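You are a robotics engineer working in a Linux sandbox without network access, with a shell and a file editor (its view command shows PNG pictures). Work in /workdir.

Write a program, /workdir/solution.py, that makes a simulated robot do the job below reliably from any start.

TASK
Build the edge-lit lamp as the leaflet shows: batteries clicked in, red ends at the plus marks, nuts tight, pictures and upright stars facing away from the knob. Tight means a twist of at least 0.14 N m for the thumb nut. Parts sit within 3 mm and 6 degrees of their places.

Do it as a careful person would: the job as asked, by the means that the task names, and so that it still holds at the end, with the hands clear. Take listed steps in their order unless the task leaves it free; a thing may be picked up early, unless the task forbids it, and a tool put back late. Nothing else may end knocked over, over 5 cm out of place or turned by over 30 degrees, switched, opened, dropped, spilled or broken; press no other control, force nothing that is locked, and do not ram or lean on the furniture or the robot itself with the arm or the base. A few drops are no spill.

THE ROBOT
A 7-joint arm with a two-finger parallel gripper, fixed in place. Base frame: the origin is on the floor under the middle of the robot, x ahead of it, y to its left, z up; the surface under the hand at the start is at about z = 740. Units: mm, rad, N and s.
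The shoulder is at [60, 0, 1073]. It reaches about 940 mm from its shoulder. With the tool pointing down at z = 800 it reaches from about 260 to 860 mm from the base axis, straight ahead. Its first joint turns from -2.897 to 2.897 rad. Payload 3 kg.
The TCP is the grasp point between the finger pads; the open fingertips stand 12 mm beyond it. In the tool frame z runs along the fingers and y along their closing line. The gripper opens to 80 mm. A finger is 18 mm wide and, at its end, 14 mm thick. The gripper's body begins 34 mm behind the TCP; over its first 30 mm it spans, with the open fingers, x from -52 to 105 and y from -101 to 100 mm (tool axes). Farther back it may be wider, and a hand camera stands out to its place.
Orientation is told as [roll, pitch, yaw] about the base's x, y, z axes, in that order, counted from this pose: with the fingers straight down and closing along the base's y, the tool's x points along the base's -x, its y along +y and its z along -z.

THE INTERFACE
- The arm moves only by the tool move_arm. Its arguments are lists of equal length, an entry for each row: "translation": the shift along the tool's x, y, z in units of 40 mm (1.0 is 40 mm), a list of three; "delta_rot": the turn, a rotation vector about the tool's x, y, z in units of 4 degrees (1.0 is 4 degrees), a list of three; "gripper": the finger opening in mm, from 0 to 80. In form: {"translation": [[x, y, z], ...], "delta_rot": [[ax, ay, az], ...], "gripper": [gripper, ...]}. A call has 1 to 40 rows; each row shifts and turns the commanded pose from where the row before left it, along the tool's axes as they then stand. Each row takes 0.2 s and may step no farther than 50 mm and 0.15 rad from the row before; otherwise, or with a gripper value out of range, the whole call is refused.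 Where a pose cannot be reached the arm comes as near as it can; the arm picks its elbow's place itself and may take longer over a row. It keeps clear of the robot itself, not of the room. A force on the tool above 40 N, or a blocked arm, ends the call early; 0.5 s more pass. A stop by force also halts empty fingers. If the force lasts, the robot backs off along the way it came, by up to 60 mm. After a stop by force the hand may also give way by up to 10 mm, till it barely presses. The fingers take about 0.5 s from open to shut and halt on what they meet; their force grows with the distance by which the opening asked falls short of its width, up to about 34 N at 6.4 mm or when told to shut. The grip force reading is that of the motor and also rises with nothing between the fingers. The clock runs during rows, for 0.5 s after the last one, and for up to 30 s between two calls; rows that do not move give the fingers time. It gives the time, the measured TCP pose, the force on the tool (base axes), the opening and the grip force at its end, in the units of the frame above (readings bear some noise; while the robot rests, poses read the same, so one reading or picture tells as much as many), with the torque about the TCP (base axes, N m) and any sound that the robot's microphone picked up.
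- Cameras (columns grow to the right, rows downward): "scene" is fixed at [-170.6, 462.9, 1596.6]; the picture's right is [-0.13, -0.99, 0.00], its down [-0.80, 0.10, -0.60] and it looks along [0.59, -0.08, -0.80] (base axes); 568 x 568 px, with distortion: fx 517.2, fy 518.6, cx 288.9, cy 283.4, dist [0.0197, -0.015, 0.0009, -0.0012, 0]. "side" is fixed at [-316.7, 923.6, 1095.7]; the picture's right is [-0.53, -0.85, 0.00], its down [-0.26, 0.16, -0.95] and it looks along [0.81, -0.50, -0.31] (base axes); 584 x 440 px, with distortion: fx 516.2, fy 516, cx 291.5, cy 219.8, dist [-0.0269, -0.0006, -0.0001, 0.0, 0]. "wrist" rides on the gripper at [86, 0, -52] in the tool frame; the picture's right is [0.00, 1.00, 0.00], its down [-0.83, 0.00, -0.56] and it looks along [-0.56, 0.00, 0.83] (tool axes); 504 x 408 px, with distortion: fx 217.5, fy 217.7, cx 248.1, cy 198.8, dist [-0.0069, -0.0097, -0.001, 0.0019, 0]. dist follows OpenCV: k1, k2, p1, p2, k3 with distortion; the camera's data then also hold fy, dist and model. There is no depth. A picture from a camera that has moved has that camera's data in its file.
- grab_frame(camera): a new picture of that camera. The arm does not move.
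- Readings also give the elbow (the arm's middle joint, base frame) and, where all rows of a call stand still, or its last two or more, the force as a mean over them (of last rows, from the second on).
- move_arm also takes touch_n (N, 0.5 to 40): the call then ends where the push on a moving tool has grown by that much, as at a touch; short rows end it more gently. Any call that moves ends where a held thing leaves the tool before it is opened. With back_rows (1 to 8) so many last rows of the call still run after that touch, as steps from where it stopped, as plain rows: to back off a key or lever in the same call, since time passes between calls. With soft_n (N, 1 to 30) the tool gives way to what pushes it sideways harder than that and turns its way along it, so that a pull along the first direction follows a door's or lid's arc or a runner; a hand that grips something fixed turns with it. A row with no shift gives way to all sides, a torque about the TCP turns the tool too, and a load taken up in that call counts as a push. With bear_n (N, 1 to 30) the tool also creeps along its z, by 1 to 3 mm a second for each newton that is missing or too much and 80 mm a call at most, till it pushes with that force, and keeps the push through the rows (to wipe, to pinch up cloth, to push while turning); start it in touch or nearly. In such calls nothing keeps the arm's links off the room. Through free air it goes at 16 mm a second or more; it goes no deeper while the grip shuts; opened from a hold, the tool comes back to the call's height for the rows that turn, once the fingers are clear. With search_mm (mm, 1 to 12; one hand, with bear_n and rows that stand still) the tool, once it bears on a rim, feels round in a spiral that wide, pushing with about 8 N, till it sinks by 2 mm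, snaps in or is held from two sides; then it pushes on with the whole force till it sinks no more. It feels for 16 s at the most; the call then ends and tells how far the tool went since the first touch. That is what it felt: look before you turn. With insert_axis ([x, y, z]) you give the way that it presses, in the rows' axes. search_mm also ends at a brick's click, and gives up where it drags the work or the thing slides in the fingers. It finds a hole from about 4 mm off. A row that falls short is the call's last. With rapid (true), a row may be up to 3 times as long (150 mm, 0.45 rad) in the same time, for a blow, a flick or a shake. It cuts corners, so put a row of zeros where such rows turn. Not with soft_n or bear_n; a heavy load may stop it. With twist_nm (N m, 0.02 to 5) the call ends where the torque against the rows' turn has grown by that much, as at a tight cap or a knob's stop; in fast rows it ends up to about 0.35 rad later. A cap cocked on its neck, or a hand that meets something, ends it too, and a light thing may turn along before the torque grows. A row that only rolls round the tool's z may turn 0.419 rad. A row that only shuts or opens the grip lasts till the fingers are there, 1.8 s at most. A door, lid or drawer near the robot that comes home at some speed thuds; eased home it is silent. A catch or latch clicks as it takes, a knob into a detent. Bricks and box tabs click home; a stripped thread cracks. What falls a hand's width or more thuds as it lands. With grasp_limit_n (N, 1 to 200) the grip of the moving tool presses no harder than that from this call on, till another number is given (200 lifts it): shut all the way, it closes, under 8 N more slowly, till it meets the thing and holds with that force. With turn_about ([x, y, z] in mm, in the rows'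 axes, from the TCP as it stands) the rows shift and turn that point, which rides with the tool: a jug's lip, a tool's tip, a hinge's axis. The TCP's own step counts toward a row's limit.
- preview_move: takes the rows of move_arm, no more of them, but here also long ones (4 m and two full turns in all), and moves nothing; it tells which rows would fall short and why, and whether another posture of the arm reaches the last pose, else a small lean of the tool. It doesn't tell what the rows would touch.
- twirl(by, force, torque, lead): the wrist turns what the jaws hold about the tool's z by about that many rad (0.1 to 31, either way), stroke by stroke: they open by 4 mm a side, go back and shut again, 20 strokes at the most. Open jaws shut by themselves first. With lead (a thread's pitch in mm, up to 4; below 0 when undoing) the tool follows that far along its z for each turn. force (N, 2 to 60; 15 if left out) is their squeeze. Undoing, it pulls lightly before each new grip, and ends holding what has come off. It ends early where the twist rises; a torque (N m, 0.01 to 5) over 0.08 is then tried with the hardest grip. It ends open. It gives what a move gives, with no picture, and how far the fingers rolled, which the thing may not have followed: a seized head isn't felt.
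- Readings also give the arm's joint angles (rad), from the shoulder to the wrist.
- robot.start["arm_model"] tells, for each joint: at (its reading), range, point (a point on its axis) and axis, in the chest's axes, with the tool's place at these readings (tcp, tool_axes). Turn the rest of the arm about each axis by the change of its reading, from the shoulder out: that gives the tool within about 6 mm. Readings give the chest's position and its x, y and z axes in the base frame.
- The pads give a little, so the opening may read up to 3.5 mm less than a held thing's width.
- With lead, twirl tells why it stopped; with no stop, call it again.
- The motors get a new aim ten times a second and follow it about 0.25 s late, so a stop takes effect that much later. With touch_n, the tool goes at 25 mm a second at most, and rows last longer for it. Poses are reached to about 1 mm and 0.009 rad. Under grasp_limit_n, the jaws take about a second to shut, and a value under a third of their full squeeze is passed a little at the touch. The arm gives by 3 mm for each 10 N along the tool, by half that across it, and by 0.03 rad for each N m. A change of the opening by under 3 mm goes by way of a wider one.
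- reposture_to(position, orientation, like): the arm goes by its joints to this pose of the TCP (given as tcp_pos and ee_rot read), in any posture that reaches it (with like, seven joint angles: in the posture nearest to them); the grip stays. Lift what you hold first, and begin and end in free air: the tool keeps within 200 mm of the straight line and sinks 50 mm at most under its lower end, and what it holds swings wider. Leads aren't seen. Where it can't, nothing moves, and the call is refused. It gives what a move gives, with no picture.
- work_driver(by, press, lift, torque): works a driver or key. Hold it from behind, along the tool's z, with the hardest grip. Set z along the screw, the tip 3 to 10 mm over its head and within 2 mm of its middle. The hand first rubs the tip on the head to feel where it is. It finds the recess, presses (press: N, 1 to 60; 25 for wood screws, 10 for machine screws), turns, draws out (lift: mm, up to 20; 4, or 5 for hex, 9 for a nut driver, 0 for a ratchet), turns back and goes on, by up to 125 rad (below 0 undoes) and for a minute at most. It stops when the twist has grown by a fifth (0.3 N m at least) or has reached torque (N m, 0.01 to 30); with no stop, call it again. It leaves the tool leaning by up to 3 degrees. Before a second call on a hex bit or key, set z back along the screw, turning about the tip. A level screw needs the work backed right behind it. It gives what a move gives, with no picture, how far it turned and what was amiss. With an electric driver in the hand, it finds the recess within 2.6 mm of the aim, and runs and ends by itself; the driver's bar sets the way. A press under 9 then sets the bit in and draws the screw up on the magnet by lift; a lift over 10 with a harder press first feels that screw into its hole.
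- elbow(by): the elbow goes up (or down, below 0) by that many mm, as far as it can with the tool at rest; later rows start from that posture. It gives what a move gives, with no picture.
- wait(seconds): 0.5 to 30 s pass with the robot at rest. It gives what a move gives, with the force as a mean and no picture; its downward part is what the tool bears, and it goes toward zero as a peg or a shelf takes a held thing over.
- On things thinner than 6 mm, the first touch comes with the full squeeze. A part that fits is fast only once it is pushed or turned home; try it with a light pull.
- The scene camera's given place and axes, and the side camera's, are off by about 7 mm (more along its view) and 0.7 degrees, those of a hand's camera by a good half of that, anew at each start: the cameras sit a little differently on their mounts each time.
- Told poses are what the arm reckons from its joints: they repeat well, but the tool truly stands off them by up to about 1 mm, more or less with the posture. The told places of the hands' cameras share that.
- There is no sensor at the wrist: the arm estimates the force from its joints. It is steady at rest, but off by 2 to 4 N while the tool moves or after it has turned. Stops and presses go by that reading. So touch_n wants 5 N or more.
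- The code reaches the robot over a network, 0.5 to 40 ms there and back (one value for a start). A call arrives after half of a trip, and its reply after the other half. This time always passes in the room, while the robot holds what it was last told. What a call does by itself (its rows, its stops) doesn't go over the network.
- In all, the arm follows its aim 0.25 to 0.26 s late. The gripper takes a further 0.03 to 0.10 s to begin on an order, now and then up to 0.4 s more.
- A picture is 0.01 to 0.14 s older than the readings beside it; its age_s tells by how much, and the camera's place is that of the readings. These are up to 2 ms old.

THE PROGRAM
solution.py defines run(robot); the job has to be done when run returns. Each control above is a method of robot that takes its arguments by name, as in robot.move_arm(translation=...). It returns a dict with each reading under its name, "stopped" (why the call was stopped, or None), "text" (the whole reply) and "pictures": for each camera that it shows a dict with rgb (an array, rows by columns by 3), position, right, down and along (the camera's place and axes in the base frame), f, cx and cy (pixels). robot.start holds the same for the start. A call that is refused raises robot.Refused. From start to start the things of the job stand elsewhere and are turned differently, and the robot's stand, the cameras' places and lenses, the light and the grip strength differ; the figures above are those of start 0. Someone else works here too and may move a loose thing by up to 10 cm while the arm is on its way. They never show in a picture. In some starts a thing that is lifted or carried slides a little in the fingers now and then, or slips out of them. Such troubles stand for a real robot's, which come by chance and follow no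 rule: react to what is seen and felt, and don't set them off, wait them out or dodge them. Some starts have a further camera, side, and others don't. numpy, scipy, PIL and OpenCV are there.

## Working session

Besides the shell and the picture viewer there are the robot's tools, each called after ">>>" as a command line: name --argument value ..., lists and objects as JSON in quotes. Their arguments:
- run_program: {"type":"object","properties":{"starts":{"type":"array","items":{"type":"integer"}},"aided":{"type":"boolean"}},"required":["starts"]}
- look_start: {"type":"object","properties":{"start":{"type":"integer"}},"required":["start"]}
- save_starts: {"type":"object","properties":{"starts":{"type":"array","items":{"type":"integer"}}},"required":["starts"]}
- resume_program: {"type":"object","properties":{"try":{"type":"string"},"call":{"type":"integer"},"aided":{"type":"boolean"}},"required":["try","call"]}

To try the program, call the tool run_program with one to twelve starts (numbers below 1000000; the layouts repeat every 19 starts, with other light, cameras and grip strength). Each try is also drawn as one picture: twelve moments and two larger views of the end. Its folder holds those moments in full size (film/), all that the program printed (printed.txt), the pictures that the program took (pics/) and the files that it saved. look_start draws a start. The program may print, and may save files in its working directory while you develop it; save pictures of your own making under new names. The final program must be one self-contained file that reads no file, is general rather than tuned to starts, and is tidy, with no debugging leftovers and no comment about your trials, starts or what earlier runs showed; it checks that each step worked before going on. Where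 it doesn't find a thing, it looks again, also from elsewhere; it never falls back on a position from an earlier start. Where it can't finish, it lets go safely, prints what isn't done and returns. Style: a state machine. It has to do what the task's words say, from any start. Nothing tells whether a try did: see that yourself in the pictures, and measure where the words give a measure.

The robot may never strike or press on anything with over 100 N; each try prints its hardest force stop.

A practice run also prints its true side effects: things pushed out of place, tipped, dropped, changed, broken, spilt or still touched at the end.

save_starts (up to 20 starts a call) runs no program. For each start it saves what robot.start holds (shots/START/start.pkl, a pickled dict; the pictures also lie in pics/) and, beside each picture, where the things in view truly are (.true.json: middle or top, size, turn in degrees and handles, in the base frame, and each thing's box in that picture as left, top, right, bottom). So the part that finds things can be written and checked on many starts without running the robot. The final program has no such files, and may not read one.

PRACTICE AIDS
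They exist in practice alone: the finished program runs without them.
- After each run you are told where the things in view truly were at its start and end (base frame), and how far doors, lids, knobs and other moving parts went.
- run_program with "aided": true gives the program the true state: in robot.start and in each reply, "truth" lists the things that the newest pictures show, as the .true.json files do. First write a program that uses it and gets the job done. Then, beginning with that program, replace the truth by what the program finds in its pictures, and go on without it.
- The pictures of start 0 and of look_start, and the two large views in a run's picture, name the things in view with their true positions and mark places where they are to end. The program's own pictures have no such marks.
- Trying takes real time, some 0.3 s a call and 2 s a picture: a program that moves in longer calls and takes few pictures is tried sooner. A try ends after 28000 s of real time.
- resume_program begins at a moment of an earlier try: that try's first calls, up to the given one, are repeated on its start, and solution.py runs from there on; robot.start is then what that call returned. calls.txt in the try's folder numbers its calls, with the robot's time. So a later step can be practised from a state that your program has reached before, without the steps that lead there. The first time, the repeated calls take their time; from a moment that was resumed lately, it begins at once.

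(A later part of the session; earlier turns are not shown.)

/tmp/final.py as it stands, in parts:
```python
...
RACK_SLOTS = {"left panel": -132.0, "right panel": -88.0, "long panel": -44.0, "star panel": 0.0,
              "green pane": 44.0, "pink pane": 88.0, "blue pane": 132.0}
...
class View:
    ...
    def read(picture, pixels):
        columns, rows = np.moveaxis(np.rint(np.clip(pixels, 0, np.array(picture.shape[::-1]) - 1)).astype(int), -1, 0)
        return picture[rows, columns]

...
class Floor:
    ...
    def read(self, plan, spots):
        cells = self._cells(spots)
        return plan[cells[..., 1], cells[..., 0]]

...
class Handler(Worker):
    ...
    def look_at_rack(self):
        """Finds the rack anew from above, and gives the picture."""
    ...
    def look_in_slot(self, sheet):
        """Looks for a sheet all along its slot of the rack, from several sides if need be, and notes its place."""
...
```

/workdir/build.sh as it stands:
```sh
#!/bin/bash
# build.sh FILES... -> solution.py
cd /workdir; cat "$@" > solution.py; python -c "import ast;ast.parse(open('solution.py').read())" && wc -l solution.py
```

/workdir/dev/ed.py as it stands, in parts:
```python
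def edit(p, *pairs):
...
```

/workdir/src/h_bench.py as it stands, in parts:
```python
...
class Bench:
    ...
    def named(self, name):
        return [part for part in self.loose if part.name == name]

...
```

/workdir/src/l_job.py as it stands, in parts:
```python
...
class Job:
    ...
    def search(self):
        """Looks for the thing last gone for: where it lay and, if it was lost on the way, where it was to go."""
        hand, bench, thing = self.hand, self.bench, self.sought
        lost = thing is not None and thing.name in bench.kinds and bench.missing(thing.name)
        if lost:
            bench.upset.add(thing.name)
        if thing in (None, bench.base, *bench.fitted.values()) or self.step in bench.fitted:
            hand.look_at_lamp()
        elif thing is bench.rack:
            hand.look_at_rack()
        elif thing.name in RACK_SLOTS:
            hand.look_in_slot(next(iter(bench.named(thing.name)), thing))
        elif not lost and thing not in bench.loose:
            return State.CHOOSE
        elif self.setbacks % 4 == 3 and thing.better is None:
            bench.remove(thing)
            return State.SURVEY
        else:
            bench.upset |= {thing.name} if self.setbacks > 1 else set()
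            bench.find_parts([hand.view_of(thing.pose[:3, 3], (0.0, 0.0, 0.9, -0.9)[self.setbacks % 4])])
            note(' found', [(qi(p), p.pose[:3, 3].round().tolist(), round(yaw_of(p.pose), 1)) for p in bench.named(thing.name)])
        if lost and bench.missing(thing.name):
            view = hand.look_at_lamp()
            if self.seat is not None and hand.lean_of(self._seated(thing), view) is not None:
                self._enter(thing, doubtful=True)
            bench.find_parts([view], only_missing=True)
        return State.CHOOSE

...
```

```bash
cd /workdir && cat > /tmp/e.py <<'EOF'
exec(open('dev/ed.py').read())
edit('src/l_job.py',("""        elif thing is bench.rack:
            hand.look_at_rack()
        elif thing.name in RACK_SLOTS:
            hand.look_in_slot(next(iter(bench.named(thing.name)), thing))
""","""        elif thing.name in RACK_SLOTS and thing.name in bench.upset:
            hand.look_in_slot(next(iter(bench.named(thing.name)), thing))
        elif thing is bench.rack or thing.name in RACK_SLOTS:
            hand.look_at_rack()
"""))
EOF
python /tmp/e.py; cat src/h_bench.py src/i_worker.py
```

```text
# ---------------------------------------------------------------------------- the bench

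# The leaflet leans back from beyond this distance from the shoulder.
BACK_LIMIT, BACK_SLOPE = 865.0, 0.5
NEAREST_PART, FARTHEST_PART, FARTHEST_STATION = 250.0, 885.0, 930.0
# With fewer points of its outline in view, a thing can't be told.
LEAST_EXTENT = 25
STATIONS = ("base", "rack", "mat", "deck")
# Balls round the wrist and the forearm: how far along the sixth axis and back along the fifth, and their radius.
FOREARM = np.array([(0, 0, 62), (45, 0, 58), (85, 0, 58), (80, 70, 48), (65, 140, 48), (0, 170, 62)])


class Bench:
    """What is known about the things on the table."""

    def __init__(self, chain):
        self.chain, self.kinds = chain, make_kinds()
        self.table = 740.0
        self.base, self.rack = Kind("base", base_solids(), post_grips(), 0, ()), Body("rack", rack_solids())
        self.mat = Body("mat", mat_solids())
        self.battens = Body("battens", [box((-80, 80), (-96, 96), (-BATTEN_HEIGHT, 0), "unknown")])
        self.loose, self.fitted = [self.kinds[name].at(None) for name in RACK_SLOTS], {}
        # The kinds of which a part was lost, and so may have toppled.
        self.upset = set()
        # How far along its slot of the rack a sheet stands, once it has fallen back in.
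        self.slides = Counter()

    def bodies(self, *without):
        everything = [self.base, self.rack, self.mat, self.battens, *self.loose, *self.fitted.values()]
        return [body for body in everything if body.pose is not None and not any(body is other for other in without)]

    def cloud(self, *without):
        return np.vstack([np.zeros((0, 3))] + [apply(body.pose, body.points) for body in self.bodies(*without)])

    def named(self, name):
        return [part for part in self.loose if part.name == name]

    def racked(self):
        return [part for part in self.loose if part.name in RACK_SLOTS
                and (part.pose is None or norm((part.pose - self.slot(part.name))[:2, 3]) < 15)]

    def slot(self, name):
        return self.rack.pose @ shift(self.slides[name], RACK_SLOTS[name])

    def remove(self, part):
        self.loose = [other for other in self.loose if other is not part]
        self.fitted = {step: other for step, other in self.fitted.items() if other is not part}

    def missing(self, name):
        fitted = sum(part.name == name for part in self.fitted.values())
        return self.kinds[name].count - fitted - len(self.named(name))

    def lamp(self):
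        """What shows of the lamp from above: its deck once that is on, and its base until then."""
        return next((part for part in self.fitted.values() if part.name == "deck"), self.base)

    def move_lamp(self, pose):
        """Shifts and turns the whole lamp so that what shows of it comes to a pose."""
        shown = self.lamp().pose
        change = flat(*pose[:2, 3], shown[2, 3], yaw_of(pose)) @ inv(shown)
        for body in (self.base, *self.fitted.values()):
            body.pose = change @ body.pose

    def move_rack(self, pose):
        racked, self.rack.pose = self.racked(), pose
        for part in racked:
            part.pose = self.slot(part.name)

    def filled_rack(self):
        """The rack and what stands in it, as one body."""
        solids = [solid.placed(shift(self.slides[part.name], RACK_SLOTS[part.name]))
                  for part in self.racked() for solid in part.solids]
        return Body("rack", self.rack.solids + solids, self.rack.pose)

    def ground_under(self, point):
        """The height of what a small part would lie on at a place."""
        deck = next((part for part in [*self.fitted.values(), *self.loose] if part.name == "deck"), None)
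        for body, top in ((deck, DECK_THICKNESS), (self.base, 0.0), (self.mat, MAT_THICKNESS)):
            known = body and body.pose is not None
            if known and (np.abs(apply(inv(body.pose), point)) < body.corners.max(0))[:2].all():
                return body.pose[2, 3] + top
        return self.table

    def _settled(self, body, pose, view):
        """The pose at which a small part looks the same in a view, but lies on what is under it."""
        if body.name in STATIONS:
            return pose
        ray = pose[:3, 3] - view.pose[:3, 3]
        return shift(*ray * (self.ground_under(pose[:3, 3]) - self.table) / ray[2]) @ pose

    def search(self, body, look, height, views, most=1, near=None, least=0.6, known=()):
        """The body as it lies wherever the views show it, the surest first; known places are tried as well."""
        def within(points):
            if near is not None:
                return norm(points[:, :2] - near[:2], axis=1) < 130 + np.abs(body.corners).max()
            farthest = FARTHEST_STATION if body.name in STATIONS else FARTHEST_PART
            return (self.chain.distance(points) > NEAREST_PART) & (self.chain.distance(points) < farthest)

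        found, things = [], []
        others = self.bodies(body, *([self.rack, *self.racked()] if body.name == "rack" else self.named(body.name)))
        kin = [part for part in self.fitted.values() if part.name == body.name and part is not body]
        fixtures = [other for other in others if other in (self.rack, self.battens) and body.name != "deck"]
        for view in views:
            guesses = [(score, body.at(self._settled(body, pose, view)))
                       for score, pose in look.matches(view, height, within, most + 1)]
            for score, guess in guesses + [(1.2, part) for part in known]:
                thing, share, doubt = recognise(guess, view, others, body.name in self.upset)
                proven = share > least or look.telling and 0.95 < score <= 1
                distinct = thing.apart(kin, 1.5 * np.abs(body.corners).max()) and not in_line(view, thing, kin)
                if (proven and distinct and exposure(thing, view, others) > 0.4
                        and all(other.distance(thing.pose[None, :3, 3] + 3 * UP) > 0 for other in fixtures)):
                    found.append((score * max(share, 0.5) - 0.1 * norm(doubt[:2]), thing))
        for _, thing in sorted(found, key=lambda match: -match[0]):
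            if thing.apart(things, 16):
                things.append(thing)
        return things[:most]

    def find_rack(self, views):
        """Looks for the rack by its panes; false if the views don't show it."""
        look = rack_look(with_panels=len(self.racked()) == len(RACK_SLOTS))
        found = self.search(self.filled_rack(), look, self.table + RACK_FLOOR, views)
        if found:
            self.move_rack(found[0].pose)
        return bool(found)

    def find_parts(self, views, only_missing=False):
        """Renews the list of loose parts as far as the views show the table."""
        for kind in self.kinds.values():
            known = self.named(kind.name)
            wanted = self.missing(kind.name) + len(known)
            if kind.look is None or wanted <= 0 or only_missing and wanted == len(known):
                continue
            unseen = [part for part in known if all(exposure(part, view, self.bodies(part)) < 0.85 for view in views)]
            found = self.search(kind, kind.look, self.table + kind.rest, views, kind.count + 1, known=known)
            parts = (unseen + [part for part in found if part.apart(unseen, 16)])[:wanted]
            self.loose = [part for part in self.loose if part.name != kind.name] + parts
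            if kind.name == "deck" and parts and self.battens.pose is None:
                self.battens.pose = parts[0].pose

    def overreach(self, points):
        """How far the points stand out into where the leaflet may be."""
        return (self.chain.distance(points) - BACK_SLOPE * (points[:, 2] - self.table)).max() - BACK_LIMIT

    def hand_points(self, tool, gap, held=None):
        points = [apply(tool, fingers(round(gap)).corners), apply(tool, PALM.corners)]
        return np.vstack(points + ([apply(tool @ held.pose, held.corners)] if held else []))

    def room(self, tool, gap, cloud):
        """The clearance of the fingers, and that of the rest of the hand."""
        return (fingers(round(gap)).at(tool).distance(cloud),
                min(PALM.at(tool).distance(cloud), apply(tool, PALM.corners)[:, 2].min() - self.table))

    def arm_room(self, joints, cloud):
        """The clearance of the wrist and the forearm."""
        tool, points, axes = self.chain.forward(joints)
        hub = apply(tool, (0, 0, -self.chain.wrist_back))
        centres = np.vstack([points[5] + FOREARM[:, :2] @ [axes[5], -axes[4]], (points[5] + hub) / 2])
        radii = np.r_[FOREARM[:, 2], FOREARM[0, 2]]
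        tall = cloud[cloud[:, 2] > (centres[:, 2] - radii).min() - FAR]
        return (norm(tall[:, None] - centres, axis=2) - radii).min(initial=FAR)


# ---------------------------------------------------------------------------- moving and looking

TRAVEL_HEIGHTS = (62, 80, 105, 135, 175, 215, 260, 310)
SAFE_DESCENT = 55.0


class Worker:
    """The arm at the bench: it travels clear of what is known, and looks."""

    def __init__(self, robot):
        self.arm = Arm(robot)
        self.chain = self.arm.chain
        self.bench = Bench(self.chain)
        self.mount = MOUNT
        self.held, self.held_gap = None, 0.0

    def picture(self):
        return View(self.arm.picture("wrist"), self.arm.pose[:3, 3], self.arm.gap, self.mount)

    def go(self, *goals, **options):
        self.arm.move(*goals, **options)
        self._check()

    def _check(self):
        if self.held and self.arm.gap < self.held_gap - 2.5:
            name, self.held = self.held.name, None
            raise Setback(f"the {name} slipped out of the fingers")
        if self.arm.stopped:
            raise Setback(f"a move was {self.arm.stopped}")

    def _aloft(self, pose, height):
        """The way from a pose up to a height within reach, and in from the leaflet."""
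        bench, gap = self.bench, self.arm.opening
        high = raised(pose, max(0.0, bench.table + height - bench.hand_points(pose, gap, self.held)[:, 2].min()))
        inward = unit((self.chain.shoulder - high[:3, 3]) * [1, 1, 0])
        high = shift(*inward * 1.1 * max(0.0, self.chain.stretch(high) - FULL_STRETCH)) @ high
        return [high, shift(*inward * max(0.0, bench.overreach(bench.hand_points(high, gap, self.held)))) @ high]

    def _free_room(self, joints, cloud):
        """The clearance of the arm, the hand and what it holds, on their way through the air."""
        bench, tool = self.bench, self.chain.forward(joints)[0]
        points = bench.hand_points(tool, self.arm.opening, self.held)
        return min(*bench.room(tool, self.arm.opening, cloud), bench.arm_room(joints, cloud),
                   25 - bench.overreach(points), points[:, 2].min() - bench.table - 35,
                   self.held.at(tool @ self.held.pose).distance(cloud) if self.held else FAR)

    def _way_room(self, start, end, cloud):
        way = np.linspace(start, end, 3 + int(np.abs(end - start).max() / 0.07))
        return min(self._free_room(joints, cloud) for joints in way)

    def travel(self, goal):
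        """Goes up as far as needed, across by the joints, and down to a pose."""
        cloud, ways = self.bench.cloud(), []
        for height in TRAVEL_HEIGHTS:
            out, back = self._aloft(self.arm.aim, height), self._aloft(goal, height)
            start, end = self.chain.solve(out[1]), self.chain.solve(back[1])
            if end is not None:
                room = self._way_room(self.arm.joints if start is None else start, end, cloud)
                ways.append((min(room, 14), -height, out, back, end))
                if room >= 14:
                    break
        if not ways:
            raise Setback("a place is out of reach")
        _, _, out, back, end = max(ways, key=lambda way: way[:2])
        out = [pose for pose, before in zip(out, [self.arm.aim, *out]) if norm((pose - before)[:3, 3]) > 2]
        if out:
            self.go(*out)
        self.arm.swing(back[1], end)
        self._check()
        if norm((back[0] - back[1])[:3, 3]) > 2:
            self.go(back[0], speed=80)
        self.go(goal, rest=1, speed=SAFE_DESCENT)

    def view_of(self, point, side=0.0, distance=260.0):
        """A picture of a point from well above it, from the robot's side or another."""
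        cloud, yaws = self.bench.cloud(), self.chain.bearing(point) + side + np.array([0, 0.5, -0.5])
        for lift, yaw, lean in product((0, 45, 90, 150), yaws, (-0.3, -0.1, 0.1, 0.3)):
            tool = hand_at((0, 0, 0), yaw, lean)
            tool[:3, 3] = point - apply(tool @ MOUNT, (0, -0.2 * distance, distance))
            tool = raised(tool, lift + max(0.0, self.bench.table + 175 - tool[2, 3]))
            joints = self.chain.solve(tool) if self.chain.stretch(tool) < FULL_STRETCH - 10 else None
            if joints is not None and self._free_room(joints, cloud) > 14:
                self.travel(tool)
                return self.picture()
        raise Setback("there is no place to look from")

    def sweep(self, bearings, distance):
        """Pictures of the table from high above."""
        views, self.arm.opening = [], 0.0
        for bearing in sorted(bearings, reverse=self.chain.bearing(self.arm.pose[:3, 3]) > np.mean(bearings)):
            tool = hand_at(self.chain.around(bearing, distance, self.bench.table + 320), bearing, -0.22)
            if self.chain.solve(tool) is not None:
                with suppress(self.arm.robot.Refused):
                    self.travel(tool)
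                    views.append(self.picture())
        return views

    def stand_clear(self):
        self.go(*self._aloft(self.arm.aim, TRAVEL_HEIGHTS[-1]))

    def _outline_of_base(self, view):
        """The base's edges in one view, wherever in it the base shows."""
        base, sigma = self.bench.base, np.array([5, 5, 8, 0.01, 0.01, 0.03])
        middle = base.pose[:3, 3]
        matches = BASE_LOOK.matches(view, middle[2], lambda points: norm(points - middle, axis=1) < 240, 2)
        for guess in [pose for _, pose in matches] + [base.pose]:
            pose, share, _ = measure(base.at(guess), [view], [], sigma, (10, 6, 3, 2))
            if share > 0.75:
                return Edges(view, base.at(pose), [], 2)
        raise Setback("the base was not seen from above")

    def _fit_mount(self, outlines):
        """The camera's pose on the tool and the base's pose that suit all views, with the base at its known height."""
        base = self.bench.base

        def misfit(twelve):
            mount, pose = MOUNT @ nudge(twelve[:6]), base.pose @ nudge(twelve[6:])
            return np.concatenate([edges.misfit(inv(edges.view.tool @ mount) @ pose) for edges in outlines])

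        sigma = np.array([4, 4, 4, 0.007, 0.007, 0.007, 10, 10, 0.1, 0.002, 0.002, 0.1])
        change, _ = least_squares(misfit, sigma, rounds=10)
        if np.percentile(np.abs(misfit(change)), 80) > 1.0:
            raise Setback("the base did not show alike from all sides")
        return MOUNT @ nudge(change[:6]), base.pose @ nudge(change[6:])

    def calibrate(self):
        """Finds the camera's true place on the tool by turning over the base, and the table's height by touch."""
        bench, arm, base, outlines = self.bench, self.arm, self.bench.base, []
        base.pose = flat(*base.pose[:2, 3], bench.table + PLATE_HEIGHT, yaw_of(base.pose))
        bearing = self.chain.bearing(base.pose[:3, 3])
        above = self.chain.around(bearing, min(730.0, self.chain.distance(base.pose[:3, 3])), bench.table + 125)
        for yaw in (-0.5, 0.0, 0.5, 1.0):
            self.travel(hand_at(above, bearing + yaw * math.pi))
            outlines.append(self._outline_of_base(self.picture()))
        _, base.pose = self._fit_mount(outlines)
        spot = min(apply(base.pose, lattice((-15, 15), (-50, 10), FINGERTIP)), key=self.chain.distance)
        arm.opening = 0.0
        self.go(*(hand_at(spot + height * UP, bearing + math.pi) for height in (35, 15)), rest=2, speed=SAFE_DESCENT)
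        if arm.feel(-35 * UP):
            raise Setback("the base plate was not felt")
        base.pose[2, 3] = arm.pose[2, 3] - FINGERTIP - 0.2
        bench.table = base.pose[2, 3] - PLATE_HEIGHT
        self.go(raised(arm.aim, 10))
        self.mount, base.pose = self._fit_mount(outlines)
```

```bash
cd /workdir && ./build.sh src/[a-z]_*.py dev/hooks.py && (timeout 560 python dev/ghost.py 0 5 12 13 14 15 17 18 > /tmp/ghost.txt 2>&1; cut -c1-400 /tmp/ghost.txt | tail -20)
```

```text
2478 solution.py
0/0: [FIT battery: finger=-1.6] park-battery(2.5) rack28[] pink pane(0.6 [ 21. 109.] -0.3) The lamp is built. 23s
5/5: park-nut(0.0) park-pink bar(0.0) park-battery(1.6) base[-28. -14.   0.] [FIT battery: finger=-1.6] park-nut(1.9) rack45[] pink pane(0.6 [ 21. 109.] -0.3) green pane(2.7 [-50.  74.] 0.8) The lamp is built. 30s
12/12: base[ -33.  -39. -800.] [FIT battery: finger=-1.6] park-nut(1.4) rack65[] pink pane(0.6 [ 21. 109.] -0.3) The lamp is built. 27s
13/13: park-nut(0.1) park-nut(0.1) base[-27.  67. 200.] [FIT battery: finger=-1.6] battery(4.5) rack90[] pink pane(1.0 [ 21. 109.] 0.0) green pane(4.8 [-55.  77.] 0.6) The lamp is built. 33s
14/14: park-nut(0.0) park-nut(0.0) park-nut(0.1) base[ -68.  -88. 1500.] [FIT battery: finger=-1.6] park-battery(4.6) pulldeck park-nut(1.5) rack65[] pink pane(1.0 [ 21. 109.] 0.0) green pane(4.3 [-55.  77.] 0.6) The lamp is built. 38s
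15/15: park-nut(0.0) park-battery(0.0) park-nut(0.1) base[ -38. -101.    0.] [FIT battery: finger=-1.6] pulldeck rack45[] pink pane(0.6 [ 21. 109.] -0.3) The lamp is built. 30s
17/17: park-battery(0.0) park-nut(0.0) park-battery(1.0) base[  75.  -49. 1900.] [FIT battery: finger=-1.6] star panel(3.9) rack28[] pink pane(3.0 [-48.  60.] 0.8) [FIT pink pane: palm=-0.0] The lamp is built. 29s
18/18: park-pink bar(0.0) park-nut(0.0) park-nut(0.0) park-nut(0.1) park-battery(0.0) park-blue bar(1.2) base[ -49. -135.  200.] [FIT battery: finger=-1.6] battery(4.6) pulldeck rack28[] pink pane(0.6 [ 21. 109.] -0.3) The lamp is built. 35s
```

```bash
cd /workdir && cp -r src src_032
```

```text
(no output)
```

>>> run_program --starts '[122,123,124,125,126,127,128,129,130,131,132,133]'

```text
start 122: the program ran to its end; ended at 1632 s after 591 calls; force stops 0; side effects: none; picture: runs/032_start122/film.png
truly, at the start (base frame, mm): lamp base middle [528.0, 546.0, 769.0], turned -49.0 degrees; green light bar middle [222.0, 622.0, 749.0], turned -20.0 degrees; pink light bar middle [388.0, 627.0, 749.0], turned -137.0 degrees; blue light bar middle [155.0, 529.0, 749.0], turned -56.0 degrees; short panel middle [549.0, 209.0, 763.0], turned -48.0 degrees; short panel middle [581.0, 239.0, 763.0], turned -48.0 degrees; long panel middle [614.0, 268.0, 763.0], turned -48.0 degrees; star panel middle [646.0, 298.0, 763.0], turned -48.0 degrees; green pane middle [679.0, 328.0, 786.0], turned -48.0 degrees; pink pane middle [711.0, 357.0, 805.0], turned -48.0 degrees; blue pane middle [744.0, 387.0, 822.0], turned -48.0 degrees; slotted deck middle [324.0, 782.0, 773.0], turned -53.0 degrees; battery middle [365.0, 345.0, 747.0], turned -168.0 degrees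; battery middle [437.0, 292.0, 752.0], turned 144.0 degrees; battery middle [392.0, 402.0, 747.0], turned 124.0 degrees; thumb nut middle [351.0, 472.0, 747.0], turned -116.0 degrees
truly, at the end (base frame, mm): lamp base middle [473.0, 552.0, 769.0], turned -38.0 degrees; green light bar middle [448.0, 520.0, 760.0], turned -38.0 degrees; pink light bar middle [465.0, 543.0, 760.0], turned 142.0 degrees; blue light bar middle [482.0, 565.0, 760.0], turned 142.0 degrees; short panel middle [393.0, 615.0, 768.0], turned 52.0 degrees; short panel middle [553.0, 490.0, 768.0], turned 52.0 degrees; long panel middle [520.0, 612.0, 768.0], turned -38.0 degrees; star panel middle [426.0, 492.0, 768.0], turned -38.0 degrees; green pane middle [447.0, 520.0, 803.0], turned -38.0 degrees; pink pane middle [464.0, 543.0, 822.0], turned -38.0 degrees; blue pane middle [482.0, 566.0, 839.0], turned -38.0 degrees; slotted deck middle [472.0, 552.0, 798.0], turned -38.0 degrees; battery middle [457.0, 626.0, 762.0], turned -38.0 degrees; battery middle [502.0, 591.0, 762.0], turned -38.0 degrees; battery middle [547.0, 556.0, 762.0], turned -38.0 degrees; thumb nut middle [440.0, 677.0, 797.0], turned -177.0 degrees
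PICK: the battery is not where it was
The lamp is built.

start 123: the program ran to its end; ended at 1505 s after 507 calls; force stops 0; side effects: none; picture: runs/032_start123/film.png
truly, at the start (base frame, mm): lamp base middle [549.0, 487.0, 769.0], turned -41.0 degrees; green light bar middle [295.0, 557.0, 749.0], turned -72.0 degrees; pink light bar middle [100.0, 552.0, 749.0], turned 133.0 degrees; blue light bar middle [175.0, 596.0, 749.0], turned -171.0 degrees; short panel middle [633.0, 179.0, 763.0], turned -40.0 degrees; short panel middle [661.0, 213.0, 763.0], turned -40.0 degrees; long panel middle [689.0, 246.0, 763.0], turned -40.0 degrees; star panel middle [718.0, 280.0, 763.0], turned -40.0 degrees; green pane middle [746.0, 314.0, 786.0], turned -40.0 degrees; pink pane middle [774.0, 347.0, 805.0], turned -40.0 degrees; blue pane middle [803.0, 381.0, 822.0], turned -40.0 degrees; slotted deck middle [352.0, 724.0, 773.0], turned -55.0 degrees; battery middle [393.0, 439.0, 747.0], turned 130.0 degrees; battery middle [498.0, 243.0, 747.0], turned 24.0 degrees; battery middle [369.0, 316.0, 747.0], turned -150.0 degrees; thumb nut middle [207.0, 455.0, 747.0], turned 24.0 degrees
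truly, at the end (base frame, mm): lamp base middle [516.0, 502.0, 769.0], turned -40.0 degrees; green light bar middle [490.0, 471.0, 760.0], turned -40.0 degrees; pink light bar middle [508.0, 493.0, 760.0], turned -40.0 degrees; blue light bar middle [525.0, 514.0, 760.0], turned 140.0 degrees; short panel middle [438.0, 567.0, 768.0], turned 50.0 degrees; short panel middle [594.0, 436.0, 768.0], turned 50.0 degrees; long panel middle [565.0, 561.0, 768.0], turned -40.0 degrees; star panel middle [467.0, 443.0, 768.0], turned -40.0 degrees; green pane middle [490.0, 471.0, 803.0], turned -40.0 degrees; pink pane middle [508.0, 493.0, 822.0], turned -40.0 degrees; blue pane middle [526.0, 514.0, 839.0], turned -40.0 degrees; slotted deck middle [515.0, 502.0, 798.0], turned -40.0 degrees; battery middle [590.0, 503.0, 762.0], turned -40.0 degrees; battery middle [546.0, 539.0, 762.0], turned -39.0 degrees; battery middle [502.0, 576.0, 762.0], turned -40.0 degrees; thumb nut middle [545.0, 376.0, 797.0], turned -37.0 degrees
PICK: the blue bar is not where it was
The lamp is built.

start 124: the program ran to its end; ended at 1644 s after 626 calls; force stops 1, the hardest at 40 N; side effects: none; picture: runs/032_start124/film.png
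truly, at the start (base frame, mm): lamp base middle [590.0, 570.0, 769.0], turned -63.0 degrees; green light bar middle [305.0, 610.0, 749.0], turned -51.0 degrees; pink light bar middle [415.0, 523.0, 749.0], turned 139.0 degrees; blue light bar middle [213.0, 599.0, 749.0], turned 132.0 degrees; short panel middle [656.0, 202.0, 763.0], turned -34.0 degrees; short panel middle [681.0, 238.0, 763.0], turned -34.0 degrees; long panel middle [705.0, 274.0, 763.0], turned -34.0 degrees; star panel middle [730.0, 311.0, 763.0], turned -34.0 degrees; green pane middle [755.0, 347.0, 786.0], turned -34.0 degrees; pink pane middle [780.0, 383.0, 805.0], turned -34.0 degrees; blue pane middle [805.0, 419.0, 822.0], turned -34.0 degrees; slotted deck middle [350.0, 756.0, 773.0], turned -53.0 degrees; battery middle [555.0, 394.0, 747.0], turned 117.0 degrees; battery middle [572.0, 324.0, 747.0], turned 56.0 degrees; battery middle [583.0, 189.0, 747.0], turned 131.0 degrees; thumb nut middle [403.0, 444.0, 747.0], turned -82.0 degrees
truly, at the end (base frame, mm): lamp base middle [499.0, 510.0, 769.0], turned -44.0 degrees; green light bar middle [471.0, 482.0, 760.0], turned 136.0 degrees; pink light bar middle [490.0, 502.0, 760.0], turned -44.0 degrees; blue light bar middle [510.0, 522.0, 760.0], turned -44.0 degrees; short panel middle [426.0, 581.0, 768.0], turned 46.0 degrees; short panel middle [573.0, 440.0, 768.0], turned 46.0 degrees; long panel middle [552.0, 566.0, 768.0], turned -44.0 degrees; star panel middle [446.0, 455.0, 768.0], turned -44.0 degrees; green pane middle [472.0, 482.0, 803.0], turned -44.0 degrees; pink pane middle [490.0, 502.0, 822.0], turned -44.0 degrees; blue pane middle [509.0, 521.0, 839.0], turned -44.0 degrees; slotted deck middle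 [499.0, 510.0, 798.0], turned -44.0 degrees; battery middle [490.0, 585.0, 762.0], turned -44.0 degrees; battery middle [573.0, 506.0, 762.0], turned -43.0 degrees; battery middle [532.0, 546.0, 762.0], turned -43.0 degrees; thumb nut middle [371.0, 525.0, 797.0], turned -141.0 degrees
The lamp is built.

start 125: the program ran to its end; ended at 1672 s after 614 calls; force stops 1, the hardest at 40 N; side effects: none; picture: runs/032_start125/film.png
truly, at the start (base frame, mm): lamp base middle [503.0, 480.0, 769.0], turned -48.0 degrees; green light bar middle [190.0, 586.0, 749.0], turned -49.0 degrees; pink light bar middle [244.0, 593.0, 749.0], turned -36.0 degrees; blue light bar middle [138.0, 552.0, 749.0], turned -58.0 degrees; short panel middle [539.0, 187.0, 763.0], turned -51.0 degrees; short panel middle [573.0, 215.0, 763.0], turned -51.0 degrees; long panel middle [607.0, 243.0, 763.0], turned -51.0 degrees; star panel middle [641.0, 271.0, 763.0], turned -51.0 degrees; green pane middle [675.0, 299.0, 786.0], turned -51.0 degrees; pink pane middle [709.0, 327.0, 805.0], turned -51.0 degrees; blue pane middle [743.0, 354.0, 822.0], turned -51.0 degrees; slotted deck middle [307.0, 716.0, 773.0], turned -42.0 degrees; battery middle [448.0, 208.0, 747.0], turned 26.0 degrees; battery middle [331.0, 425.0, 747.0], turned -5.0 degrees; battery middle [612.0, 376.0, 747.0], turned 78.0 degrees; thumb nut middle [311.0, 525.0, 747.0], turned 171.0 degrees
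truly, at the end (base frame, mm): lamp base middle [469.0, 494.0, 769.0], turned -37.0 degrees; green light bar middle [445.0, 462.0, 760.0], turned -37.0 degrees; pink light bar middle [462.0, 484.0, 760.0], turned 143.0 degrees; blue light bar middle [479.0, 506.0, 760.0], turned 143.0 degrees; short panel middle [388.0, 555.0, 768.0], turned 53.0 degrees; short panel middle [551.0, 432.0, 768.0], turned 53.0 degrees; long panel middle [516.0, 555.0, 768.0], turned -37.0 degrees; star panel middle [423.0, 432.0, 768.0], turned -37.0 degrees; green pane middle [445.0, 461.0, 803.0], turned -37.0 degrees; pink pane middle [462.0, 486.0, 822.0], turned -37.0 degrees; blue pane middle [477.0, 506.0, 839.0], turned -37.0 degrees; slotted deck middle [469.0, 494.0, 798.0], turned -37.0 degrees; battery middle [452.0, 567.0, 762.0], turned -37.0 degrees; battery middle [498.0, 533.0, 762.0], turned -37.0 degrees; battery middle [543.0, 499.0, 762.0], turned -37.0 degrees; thumb nut middle [340.0, 493.0, 797.0], turned 112.0 degrees
FIT: the green pane did not go in
The lamp is built.

start 126: the program ran to its end; ended at 1542 s after 519 calls; force stops 0; side effects: none; picture: runs/032_start126/film.png
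truly, at the start (base frame, mm): lamp base middle [541.0, 509.0, 769.0], turned 29.0 degrees; green light bar middle [341.0, 472.0, 749.0], turned 126.0 degrees; pink light bar middle [164.0, 735.0, 749.0], turned 53.0 degrees; blue light bar middle [242.0, 578.0, 749.0], turned -140.0 degrees; short panel middle [608.0, 229.0, 763.0], turned -59.0 degrees; short panel middle [645.0, 252.0, 763.0], turned -59.0 degrees; long panel middle [683.0, 275.0, 763.0], turned -59.0 degrees; star panel middle [720.0, 298.0, 763.0], turned -59.0 degrees; green pane middle [758.0, 321.0, 786.0], turned -59.0 degrees; pink pane middle [796.0, 344.0, 805.0], turned -59.0 degrees; blue pane middle [833.0, 367.0, 822.0], turned -59.0 degrees; slotted deck middle [375.0, 699.0, 773.0], turned -46.0 degrees; battery middle [606.0, 111.0, 747.0], turned 101.0 degrees; battery middle [273.0, 409.0, 747.0], turned -128.0 degrees; battery middle [354.0, 308.0, 747.0], turned 152.0 degrees; thumb nut middle [233.0, 447.0, 747.0], turned -56.0 degrees
truly, at the end (base frame, mm): lamp base middle [528.0, 464.0, 769.0], turned -35.0 degrees; green light bar middle [505.0, 432.0, 760.0], turned 145.0 degrees; pink light bar middle [521.0, 455.0, 760.0], turned -35.0 degrees; blue light bar middle [538.0, 478.0, 760.0], turned 145.0 degrees; short panel middle [445.0, 523.0, 768.0], turned 55.0 degrees; short panel middle [611.0, 406.0, 768.0], turned 55.0 degrees; long panel middle [573.0, 527.0, 768.0], turned -35.0 degrees; star panel middle [484.0, 402.0, 768.0], turned -35.0 degrees; green pane middle [505.0, 433.0, 803.0], turned -35.0 degrees; pink pane middle [522.0, 455.0, 822.0], turned -35.0 degrees; blue pane middle [538.0, 480.0, 839.0], turned -35.0 degrees; slotted deck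 middle [528.0, 465.0, 798.0], turned -35.0 degrees; battery middle [602.0, 471.0, 762.0], turned -35.0 degrees; battery middle [555.0, 504.0, 762.0], turned -35.0 degrees; battery middle [509.0, 537.0, 762.0], turned -35.0 degrees; thumb nut middle [489.0, 587.0, 797.0], turned -122.0 degrees
The lamp is built.

start 127: the program ran to its end; ended at 1796 s after 643 calls; force stops 2, the hardest at 40 N; side effects: none; picture: runs/032_start127/film.png
truly, at the start (base frame, mm): lamp base middle [559.0, 559.0, 769.0], turned 124.0 degrees; green light bar middle [208.0, 640.0, 749.0], turned -38.0 degrees; pink light bar middle [290.0, 652.0, 749.0], turned -40.0 degrees; blue light bar middle [214.0, 545.0, 749.0], turned -27.0 degrees; short panel middle [649.0, 284.0, 763.0], turned -45.0 degrees; short panel middle [679.0, 316.0, 763.0], turned -45.0 degrees; long panel middle [710.0, 347.0, 763.0], turned -45.0 degrees; star panel middle [741.0, 378.0, 763.0], turned -45.0 degrees; green pane middle [772.0, 410.0, 786.0], turned -45.0 degrees; pink pane middle [803.0, 441.0, 805.0], turned -45.0 degrees; blue pane middle [834.0, 472.0, 822.0], turned -45.0 degrees; slotted deck middle [352.0, 759.0, 773.0], turned -47.0 degrees; battery middle [371.0, 385.0, 747.0], turned 138.0 degrees; battery middle [341.0, 549.0, 747.0], turned 53.0 degrees; battery middle [549.0, 266.0, 747.0], turned 13.0 degrees; thumb nut middle [327.0, 477.0, 747.0], turned -14.0 degrees
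truly, at the end (base frame, mm): lamp base middle [526.0, 506.0, 769.0], turned 132.0 degrees; green light bar middle [555.0, 533.0, 760.0], turned 132.0 degrees; pink light bar middle [534.0, 515.0, 760.0], turned 132.0 degrees; blue light bar middle [514.0, 496.0, 760.0], turned -48.0 degrees; short panel middle [594.0, 431.0, 768.0], turned -138.0 degrees; short panel middle [457.0, 582.0, 768.0], turned -138.0 degrees; long panel middle [469.0, 455.0, 768.0], turned -48.0 degrees; star panel middle [582.0, 558.0, 768.0], turned 132.0 degrees; green pane middle [555.0, 533.0, 803.0], turned 132.0 degrees; pink pane middle [535.0, 515.0, 822.0], turned 132.0 degrees; blue pane middle [513.0, 494.0, 839.0], turned 132.0 degrees; slotted deck middle [526.0, 507.0, 798.0], turned 132.0 degrees; battery middle [529.0, 431.0, 762.0], turned 132.0 degrees; battery middle [452.0, 516.0, 762.0], turned 133.0 degrees; battery middle [490.0, 473.0, 762.0], turned 132.0 degrees; thumb nut middle [537.0, 377.0, 797.0], turned 90.0 degrees
PICK: the pink bar is not where it was
The lamp is built.

start 128: the program ran to its end; ended at 1772 s after 673 calls; force stops 1, the hardest at 40 N; side effects: none; picture: runs/032_start128/film.png
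truly, at the start (base frame, mm): lamp base middle [556.0, 556.0, 769.0], turned -42.0 degrees; green light bar middle [228.0, 667.0, 749.0], turned -32.0 degrees; pink light bar middle [275.0, 715.0, 749.0], turned 135.0 degrees; blue light bar middle [133.0, 776.0, 749.0], turned -165.0 degrees; short panel middle [624.0, 283.0, 763.0], turned -39.0 degrees; short panel middle [651.0, 318.0, 763.0], turned -39.0 degrees; long panel middle [678.0, 352.0, 763.0], turned -39.0 degrees; star panel middle [706.0, 386.0, 763.0], turned -39.0 degrees; green pane middle [733.0, 421.0, 786.0], turned -39.0 degrees; pink pane middle [761.0, 455.0, 805.0], turned -39.0 degrees; blue pane middle [788.0, 489.0, 822.0], turned -39.0 degrees; slotted deck middle [371.0, 795.0, 773.0], turned -45.0 degrees; battery middle [695.0, 590.0, 747.0], turned -22.0 degrees; battery middle [528.0, 344.0, 747.0], turned 65.0 degrees; battery middle [547.0, 265.0, 747.0], turned -84.0 degrees; thumb nut middle [328.0, 569.0, 747.0], turned -132.0 degrees
truly, at the end (base frame, mm): lamp base middle [449.0, 536.0, 769.0], turned 46.0 degrees; green light bar middle [478.0, 508.0, 760.0], turned 45.0 degrees; pink light bar middle [457.0, 528.0, 760.0], turned 46.0 degrees; blue light bar middle [438.0, 547.0, 760.0], turned -134.0 degrees; short panel middle [378.0, 463.0, 768.0], turned 136.0 degrees; short panel middle [520.0, 609.0, 768.0], turned 136.0 degrees; long panel middle [394.0, 589.0, 768.0], turned -134.0 degrees; star panel middle [504.0, 482.0, 768.0], turned 46.0 degrees; green pane middle [478.0, 509.0, 803.0], turned 46.0 degrees; pink pane middle [460.0, 526.0, 822.0], turned 46.0 degrees; blue pane middle [438.0, 548.0, 839.0], turned 46.0 degrees; slotted deck middle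 [449.0, 536.0, 798.0], turned 46.0 degrees; battery middle [453.0, 610.0, 762.0], turned 46.0 degrees; battery middle [414.0, 569.0, 762.0], turned 46.0 degrees; battery middle [374.0, 528.0, 762.0], turned 46.0 degrees; thumb nut middle [576.0, 556.0, 797.0], turned -106.0 degrees
PICK: the nut is not where it was
The lamp is built.

start 129: the program ran to its end; ended at 1636 s after 596 calls; force stops 0; side effects: none; picture: runs/032_start129/film.png
truly, at the start (base frame, mm): lamp base middle [557.0, 616.0, 769.0], turned -36.0 degrees; green light bar middle [179.0, 672.0, 749.0], turned 154.0 degrees; pink light bar middle [247.0, 545.0, 749.0], turned -124.0 degrees; blue light bar middle [159.0, 600.0, 749.0], turned -29.0 degrees; short panel middle [535.0, 306.0, 763.0], turned -57.0 degrees; short panel middle [572.0, 329.0, 763.0], turned -57.0 degrees; long panel middle [609.0, 353.0, 763.0], turned -57.0 degrees; star panel middle [646.0, 377.0, 763.0], turned -57.0 degrees; green pane middle [683.0, 400.0, 786.0], turned -57.0 degrees; pink pane middle [720.0, 424.0, 805.0], turned -57.0 degrees; blue pane middle [757.0, 448.0, 822.0], turned -57.0 degrees; slotted deck middle [303.0, 833.0, 773.0], turned -57.0 degrees; battery middle [420.0, 532.0, 747.0], turned -77.0 degrees; battery middle [333.0, 413.0, 747.0], turned -14.0 degrees; battery middle [437.0, 294.0, 747.0], turned -91.0 degrees; thumb nut middle [315.0, 601.0, 747.0], turned -130.0 degrees
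truly, at the end (base frame, mm): lamp base middle [463.0, 539.0, 769.0], turned -37.0 degrees; green light bar middle [439.0, 507.0, 760.0], turned 143.0 degrees; pink light bar middle [456.0, 529.0, 760.0], turned 142.0 degrees; blue light bar middle [473.0, 552.0, 760.0], turned 143.0 degrees; short panel middle [382.0, 600.0, 768.0], turned 53.0 degrees; short panel middle [544.0, 476.0, 768.0], turned -127.0 degrees; long panel middle [510.0, 599.0, 768.0], turned -37.0 degrees; star panel middle [417.0, 478.0, 768.0], turned -37.0 degrees; green pane middle [438.0, 508.0, 803.0], turned -38.0 degrees; pink pane middle [455.0, 528.0, 822.0], turned -38.0 degrees; blue pane middle [473.0, 552.0, 839.0], turned -37.0 degrees; slotted deck middle [463.0, 539.0, 798.0], turned -38.0 degrees; battery middle [537.0, 543.0, 762.0], turned -37.0 degrees; battery middle [447.0, 612.0, 762.0], turned -38.0 degrees; battery middle [492.0, 577.0, 762.0], turned -38.0 degrees; thumb nut middle [429.0, 663.0, 797.0], turned -154.0 degrees
The lamp is built.

start 130: the program ran to its end; ended at 1635 s after 605 calls; force stops 1, the hardest at 40 N; side effects: none; picture: runs/032_start130/film.png
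truly, at the start (base frame, mm): lamp base middle [474.0, 580.0, 769.0], turned -45.0 degrees; green light bar middle [129.0, 756.0, 749.0], turned 23.0 degrees; pink light bar middle [141.0, 626.0, 749.0], turned -46.0 degrees; blue light bar middle [295.0, 649.0, 749.0], turned -133.0 degrees; short panel middle [592.0, 265.0, 763.0], turned -30.0 degrees; short panel middle [614.0, 303.0, 763.0], turned -30.0 degrees; long panel middle [636.0, 341.0, 763.0], turned -30.0 degrees; star panel middle [658.0, 379.0, 763.0], turned -30.0 degrees; green pane middle [680.0, 417.0, 786.0], turned -30.0 degrees; pink pane middle [702.0, 455.0, 805.0], turned -30.0 degrees; blue pane middle [724.0, 493.0, 822.0], turned -30.0 degrees; slotted deck middle [315.0, 822.0, 773.0], turned -38.0 degrees; battery middle [477.0, 365.0, 747.0], turned 67.0 degrees; battery middle [308.0, 564.0, 747.0], turned -44.0 degrees; battery middle [571.0, 695.0, 747.0], turned 35.0 degrees; thumb nut middle [225.0, 693.0, 747.0], turned -53.0 degrees
truly, at the end (base frame, mm): lamp base middle [428.0, 568.0, 769.0], turned -34.0 degrees; green light bar middle [406.0, 535.0, 760.0], turned 146.0 degrees; pink light bar middle [421.0, 558.0, 760.0], turned 146.0 degrees; blue light bar middle [437.0, 581.0, 760.0], turned 146.0 degrees; short panel middle [343.0, 625.0, 768.0], turned 56.0 degrees; short panel middle [512.0, 511.0, 768.0], turned 56.0 degrees; long panel middle [470.0, 632.0, 768.0], turned -34.0 degrees; star panel middle [385.0, 505.0, 768.0], turned -34.0 degrees; green pane middle [406.0, 534.0, 803.0], turned -34.0 degrees; pink pane middle [421.0, 558.0, 822.0], turned -34.0 degrees; blue pane middle [437.0, 581.0, 839.0], turned -34.0 degrees; slotted deck middle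 [427.0, 568.0, 798.0], turned -34.0 degrees; battery middle [454.0, 608.0, 762.0], turned -34.0 degrees; battery middle [407.0, 640.0, 762.0], turned -34.0 degrees; battery middle [501.0, 576.0, 762.0], turned -34.0 degrees; thumb nut middle [386.0, 690.0, 797.0], turned -114.0 degrees
The lamp is built.

start 131: the program ran to its end; ended at 1815 s after 674 calls; force stops 0; side effects: none; picture: runs/032_start131/film.png
truly, at the start (base frame, mm): lamp base middle [628.0, 491.0, 769.0], turned -147.0 degrees; green light bar middle [252.0, 562.0, 749.0], turned -59.0 degrees; pink light bar middle [309.0, 581.0, 749.0], turned -38.0 degrees; blue light bar middle [327.0, 478.0, 749.0], turned -136.0 degrees; short panel middle [703.0, 192.0, 763.0], turned -32.0 degrees; short panel middle [727.0, 229.0, 763.0], turned -32.0 degrees; long panel middle [750.0, 266.0, 763.0], turned -32.0 degrees; star panel middle [774.0, 303.0, 763.0], turned -32.0 degrees; green pane middle [798.0, 340.0, 786.0], turned -32.0 degrees; pink pane middle [821.0, 377.0, 805.0], turned -32.0 degrees; blue pane middle [845.0, 414.0, 822.0], turned -32.0 degrees; slotted deck middle [387.0, 688.0, 773.0], turned -41.0 degrees; battery middle [428.0, 442.0, 747.0], turned 89.0 degrees; battery middle [548.0, 351.0, 752.0], turned -49.0 degrees; battery middle [579.0, 214.0, 747.0], turned 112.0 degrees; thumb nut middle [372.0, 458.0, 747.0], turned 47.0 degrees
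truly, at the end (base frame, mm): lamp base middle [540.0, 441.0, 769.0], turned 0.0 degrees; green light bar middle [539.0, 400.0, 760.0], turned -1.0 degrees; pink light bar middle [539.0, 429.0, 760.0], turned 179.0 degrees; blue light bar middle [540.0, 457.0, 760.0], turned 179.0 degrees; short panel middle [438.0, 442.0, 768.0], turned 90.0 degrees; short panel middle [642.0, 440.0, 768.0], turned 89.0 degrees; long panel middle [540.0, 518.0, 768.0], turned 0.0 degrees; star panel middle [539.0, 364.0, 768.0], turned -1.0 degrees; green pane middle [540.0, 400.0, 803.0], turned -1.0 degrees; pink pane middle [539.0, 427.0, 822.0], turned -1.0 degrees; blue pane middle [541.0, 457.0, 839.0], turned -1.0 degrees; slotted deck middle [540.0, 441.0, 798.0], turned -1.0 degrees; battery middle [482.0, 489.0, 762.0], turned 0.0 degrees; battery middle [539.0, 489.0, 762.0], turned 0.0 degrees; battery middle [596.0, 488.0, 762.0], turned 0.0 degrees; thumb nut middle [642.0, 362.0, 797.0], turned -53.0 degrees
PICK: the nut slipped out of the fingers
PARK: the nut slipped out of the fingers
PICK: the nut is not where it was
FIT: the star panel did not go in
PICK: the nut is not where it was
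PICK: the nut is not where it was
The lamp is built.

start 132: the program ran to its end; ended at 1834 s after 732 calls; force stops 0; side effects: none; picture: runs/032_start132/film.png
truly, at the start (base frame, mm): lamp base middle [575.0, 587.0, 769.0], turned -58.0 degrees; green light bar middle [209.0, 690.0, 749.0], turned -152.0 degrees; pink light bar middle [274.0, 621.0, 749.0], turned -178.0 degrees; blue light bar middle [453.0, 710.0, 749.0], turned 45.0 degrees; short panel middle [576.0, 252.0, 763.0], turned -46.0 degrees; short panel middle [608.0, 283.0, 763.0], turned -46.0 degrees; long panel middle [639.0, 313.0, 763.0], turned -46.0 degrees; star panel middle [671.0, 344.0, 763.0], turned -46.0 degrees; green pane middle [703.0, 375.0, 786.0], turned -46.0 degrees; pink pane middle [734.0, 406.0, 805.0], turned -46.0 degrees; blue pane middle [766.0, 436.0, 822.0], turned -46.0 degrees; slotted deck middle [340.0, 801.0, 773.0], turned -45.0 degrees; battery middle [429.0, 389.0, 747.0], turned -42.0 degrees; battery middle [415.0, 487.0, 747.0], turned 135.0 degrees; battery middle [253.0, 536.0, 747.0], turned 141.0 degrees; thumb nut middle [314.0, 542.0, 747.0], turned -37.0 degrees
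truly, at the end (base frame, mm): lamp base middle [439.0, 549.0, 769.0], turned -51.0 degrees; green light bar middle [408.0, 524.0, 760.0], turned -51.0 degrees; pink light bar middle [429.0, 541.0, 760.0], turned 129.0 degrees; blue light bar middle [451.0, 559.0, 760.0], turned -51.0 degrees; short panel middle [374.0, 628.0, 768.0], turned 39.0 degrees; short panel middle [503.0, 470.0, 768.0], turned 39.0 degrees; long panel middle [499.0, 597.0, 768.0], turned -51.0 degrees; star panel middle [380.0, 500.0, 768.0], turned -51.0 degrees; green pane middle [407.0, 522.0, 803.0], turned -51.0 degrees; pink pane middle [429.0, 542.0, 822.0], turned -51.0 degrees; blue pane middle [450.0, 557.0, 839.0], turned -51.0 degrees; slotted deck middle [439.0, 548.0, 798.0], turned -51.0 degrees; battery middle [512.0, 535.0, 762.0], turned -51.0 degrees; battery middle [440.0, 624.0, 762.0], turned -51.0 degrees; battery middle [476.0, 579.0, 762.0], turned -51.0 degrees; thumb nut middle [564.0, 518.0, 797.0], turned -58.0 degrees
The lamp is built.

start 133: the program ran to its end; ended at 1563 s after 552 calls; force stops 1, the hardest at 40 N; side effects: none; picture: runs/032_start133/film.png
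truly, at the start (base frame, mm): lamp base middle [530.0, 468.0, 769.0], turned -43.0 degrees; green light bar middle [279.0, 586.0, 749.0], turned -151.0 degrees; pink light bar middle [114.0, 657.0, 749.0], turned 20.0 degrees; blue light bar middle [173.0, 541.0, 749.0], turned -42.0 degrees; short panel middle [574.0, 217.0, 763.0], turned -61.0 degrees; short panel middle [613.0, 238.0, 763.0], turned -61.0 degrees; long panel middle [652.0, 259.0, 763.0], turned -61.0 degrees; star panel middle [690.0, 280.0, 763.0], turned -61.0 degrees; green pane middle [729.0, 301.0, 786.0], turned -61.0 degrees; pink pane middle [767.0, 322.0, 805.0], turned -61.0 degrees; blue pane middle [806.0, 344.0, 822.0], turned -61.0 degrees; slotted deck middle [350.0, 715.0, 773.0], turned -34.0 degrees; battery middle [417.0, 397.0, 747.0], turned 148.0 degrees; battery middle [270.0, 373.0, 747.0], turned -49.0 degrees; battery middle [717.0, 484.0, 747.0], turned 140.0 degrees; thumb nut middle [357.0, 401.0, 747.0], turned 145.0 degrees
truly, at the end (base frame, mm): lamp base middle [528.0, 464.0, 769.0], turned -43.0 degrees; green light bar middle [501.0, 435.0, 760.0], turned -43.0 degrees; pink light bar middle [520.0, 456.0, 760.0], turned -43.0 degrees; blue light bar middle [540.0, 476.0, 760.0], turned 137.0 degrees; short panel middle [454.0, 534.0, 768.0], turned 47.0 degrees; short panel middle [602.0, 395.0, 768.0], turned 47.0 degrees; long panel middle [581.0, 520.0, 768.0], turned -43.0 degrees; star panel middle [476.0, 408.0, 768.0], turned -43.0 degrees; green pane middle [501.0, 436.0, 803.0], turned -43.0 degrees; pink pane middle [521.0, 455.0, 822.0], turned -43.0 degrees; blue pane middle [538.0, 475.0, 839.0], turned -43.0 degrees; slotted deck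 middle [529.0, 465.0, 798.0], turned -43.0 degrees; battery middle [519.0, 539.0, 762.0], turned -43.0 degrees; battery middle [560.0, 500.0, 762.0], turned -43.0 degrees; battery middle [602.0, 461.0, 762.0], turned -43.0 degrees; thumb nut middle [550.0, 337.0, 797.0], turned 79.0 degrees
The lamp is built.
```

```bash
cd /workdir && ls runs | tail -14 && ls runs/032_start122 | head -40 && cat dev/st.py && python dev/st.py 032 2>&1 | cut -c1-220 | tail -40; diff -r src src_032 && echo same
```

```text
030_start120
031_start120
032_start122
032_start123
032_start124
032_start125
032_start126
032_start127
032_start128
032_start129
032_start130
032_start131
032_start132
032_start133
calls.txt
film
film.png
log.txt
pics
printed.txt
s0025.pkl
s0041.pkl
s0056.pkl
s0070.pkl
s0091.pkl
s0113.pkl
s0135.pkl
s0143.pkl
s0163.pkl
s0183.pkl
s0203.pkl
s0224.pkl
s0245.pkl
s0266.pkl
s0287.pkl
s0308.pkl
s0336.pkl
s0364.pkl
s0392.pkl
s0407.pkl
s0436.pkl
s0462.pkl
s0472.pkl
s0498.pkl
s0509.pkl
s0535.pkl
s0546.pkl
s0557.pkl
s0568.pkl
s0579.pkl
s0590.pkl
solution.py
v0004.pkl
v0007.pkl
import glob,re,sys
rows=[];fin=[]
for f in sorted(glob.glob('/workdir/runs/0*_start*/log.txt')):
    if f.split('/')[3][:3] not in sys.argv[1:]: continue
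    last={};pend=None;cnt={}
    for l in open(f):
        m=re.match(r' SEATED (\w+) pane \[(.*)\] ([\d.]+)',l)
        if m:
            v=[float(x) for x in m[2].split()]; c=m[1]; H={'blue':76,'pink':59,'green':40}[c]
            cur=(v[1],v[3],v[1]-v[3]*H/1000)
            if pend==c: s=1 if last[c][2]>0 else -1; rows.append((c[0],f.split('start')[1][:-8],-s*last[c][1],s*last[c][2],-s*cur[1],s*cur[2])); pend=None
            last[c]=cur
        m=re.match(r' STRAIGHT (\w+) pane',l)
        if m: pend=m[1]
    if len(last)==3: fin.append(f.split('start')[1][:-8]+':'+'/'.join(f'{v[2]:.1f}' for v in last.values()))
for c in 'bpg': print(c,' '.join(f'{r[1]}:{r[2]:.0f}>{r[4]:.0f}' for r in rows if r[0]==c))
print(' '.join(fin))
b 122:41>21 124:55>-22 125:46>25 125:53>-31 125:35>5 125:38>-48 125:48>25 127:53>-25 127:25>-31 127:37>-52 127:52>-48 127:48>26 132:60>-31 132:17>19 132:19>-38 132:38>-54 132:54>-29 133:90>-26
p 122:49>-34 122:38>-45 122:45>-55 122:55>-67 122:67>-1 123:76>-30 123:30>-1 124:56>-54 124:54>-44 124:44>-55 124:55>-64 124:64>-49 124:49>-56 124:56>-17 125:55>-51 125:51>-39 125:39>-41 125:41>-51 125:51>11 126:55>-14 1
g 122:45>12 131:28>-20 132:35>-38 132:38>-28
122:1.7/0.4/-0.2 123:0.1/0.5/0.6 124:-1.5/0.1/0.7 125:-1.5/1.3/-1.7 126:1.9/0.4/-0.1 127:1.2/-0.3/-0.1 128:0.1/-3.3/-0.6 129:0.2/-1.1/0.1 130:0.0/0.1/0.7 131:0.7/-1.9/-1.1 132:-1.7/0.5/-2.0 133:-1.8/-0.2/0.0
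same
```

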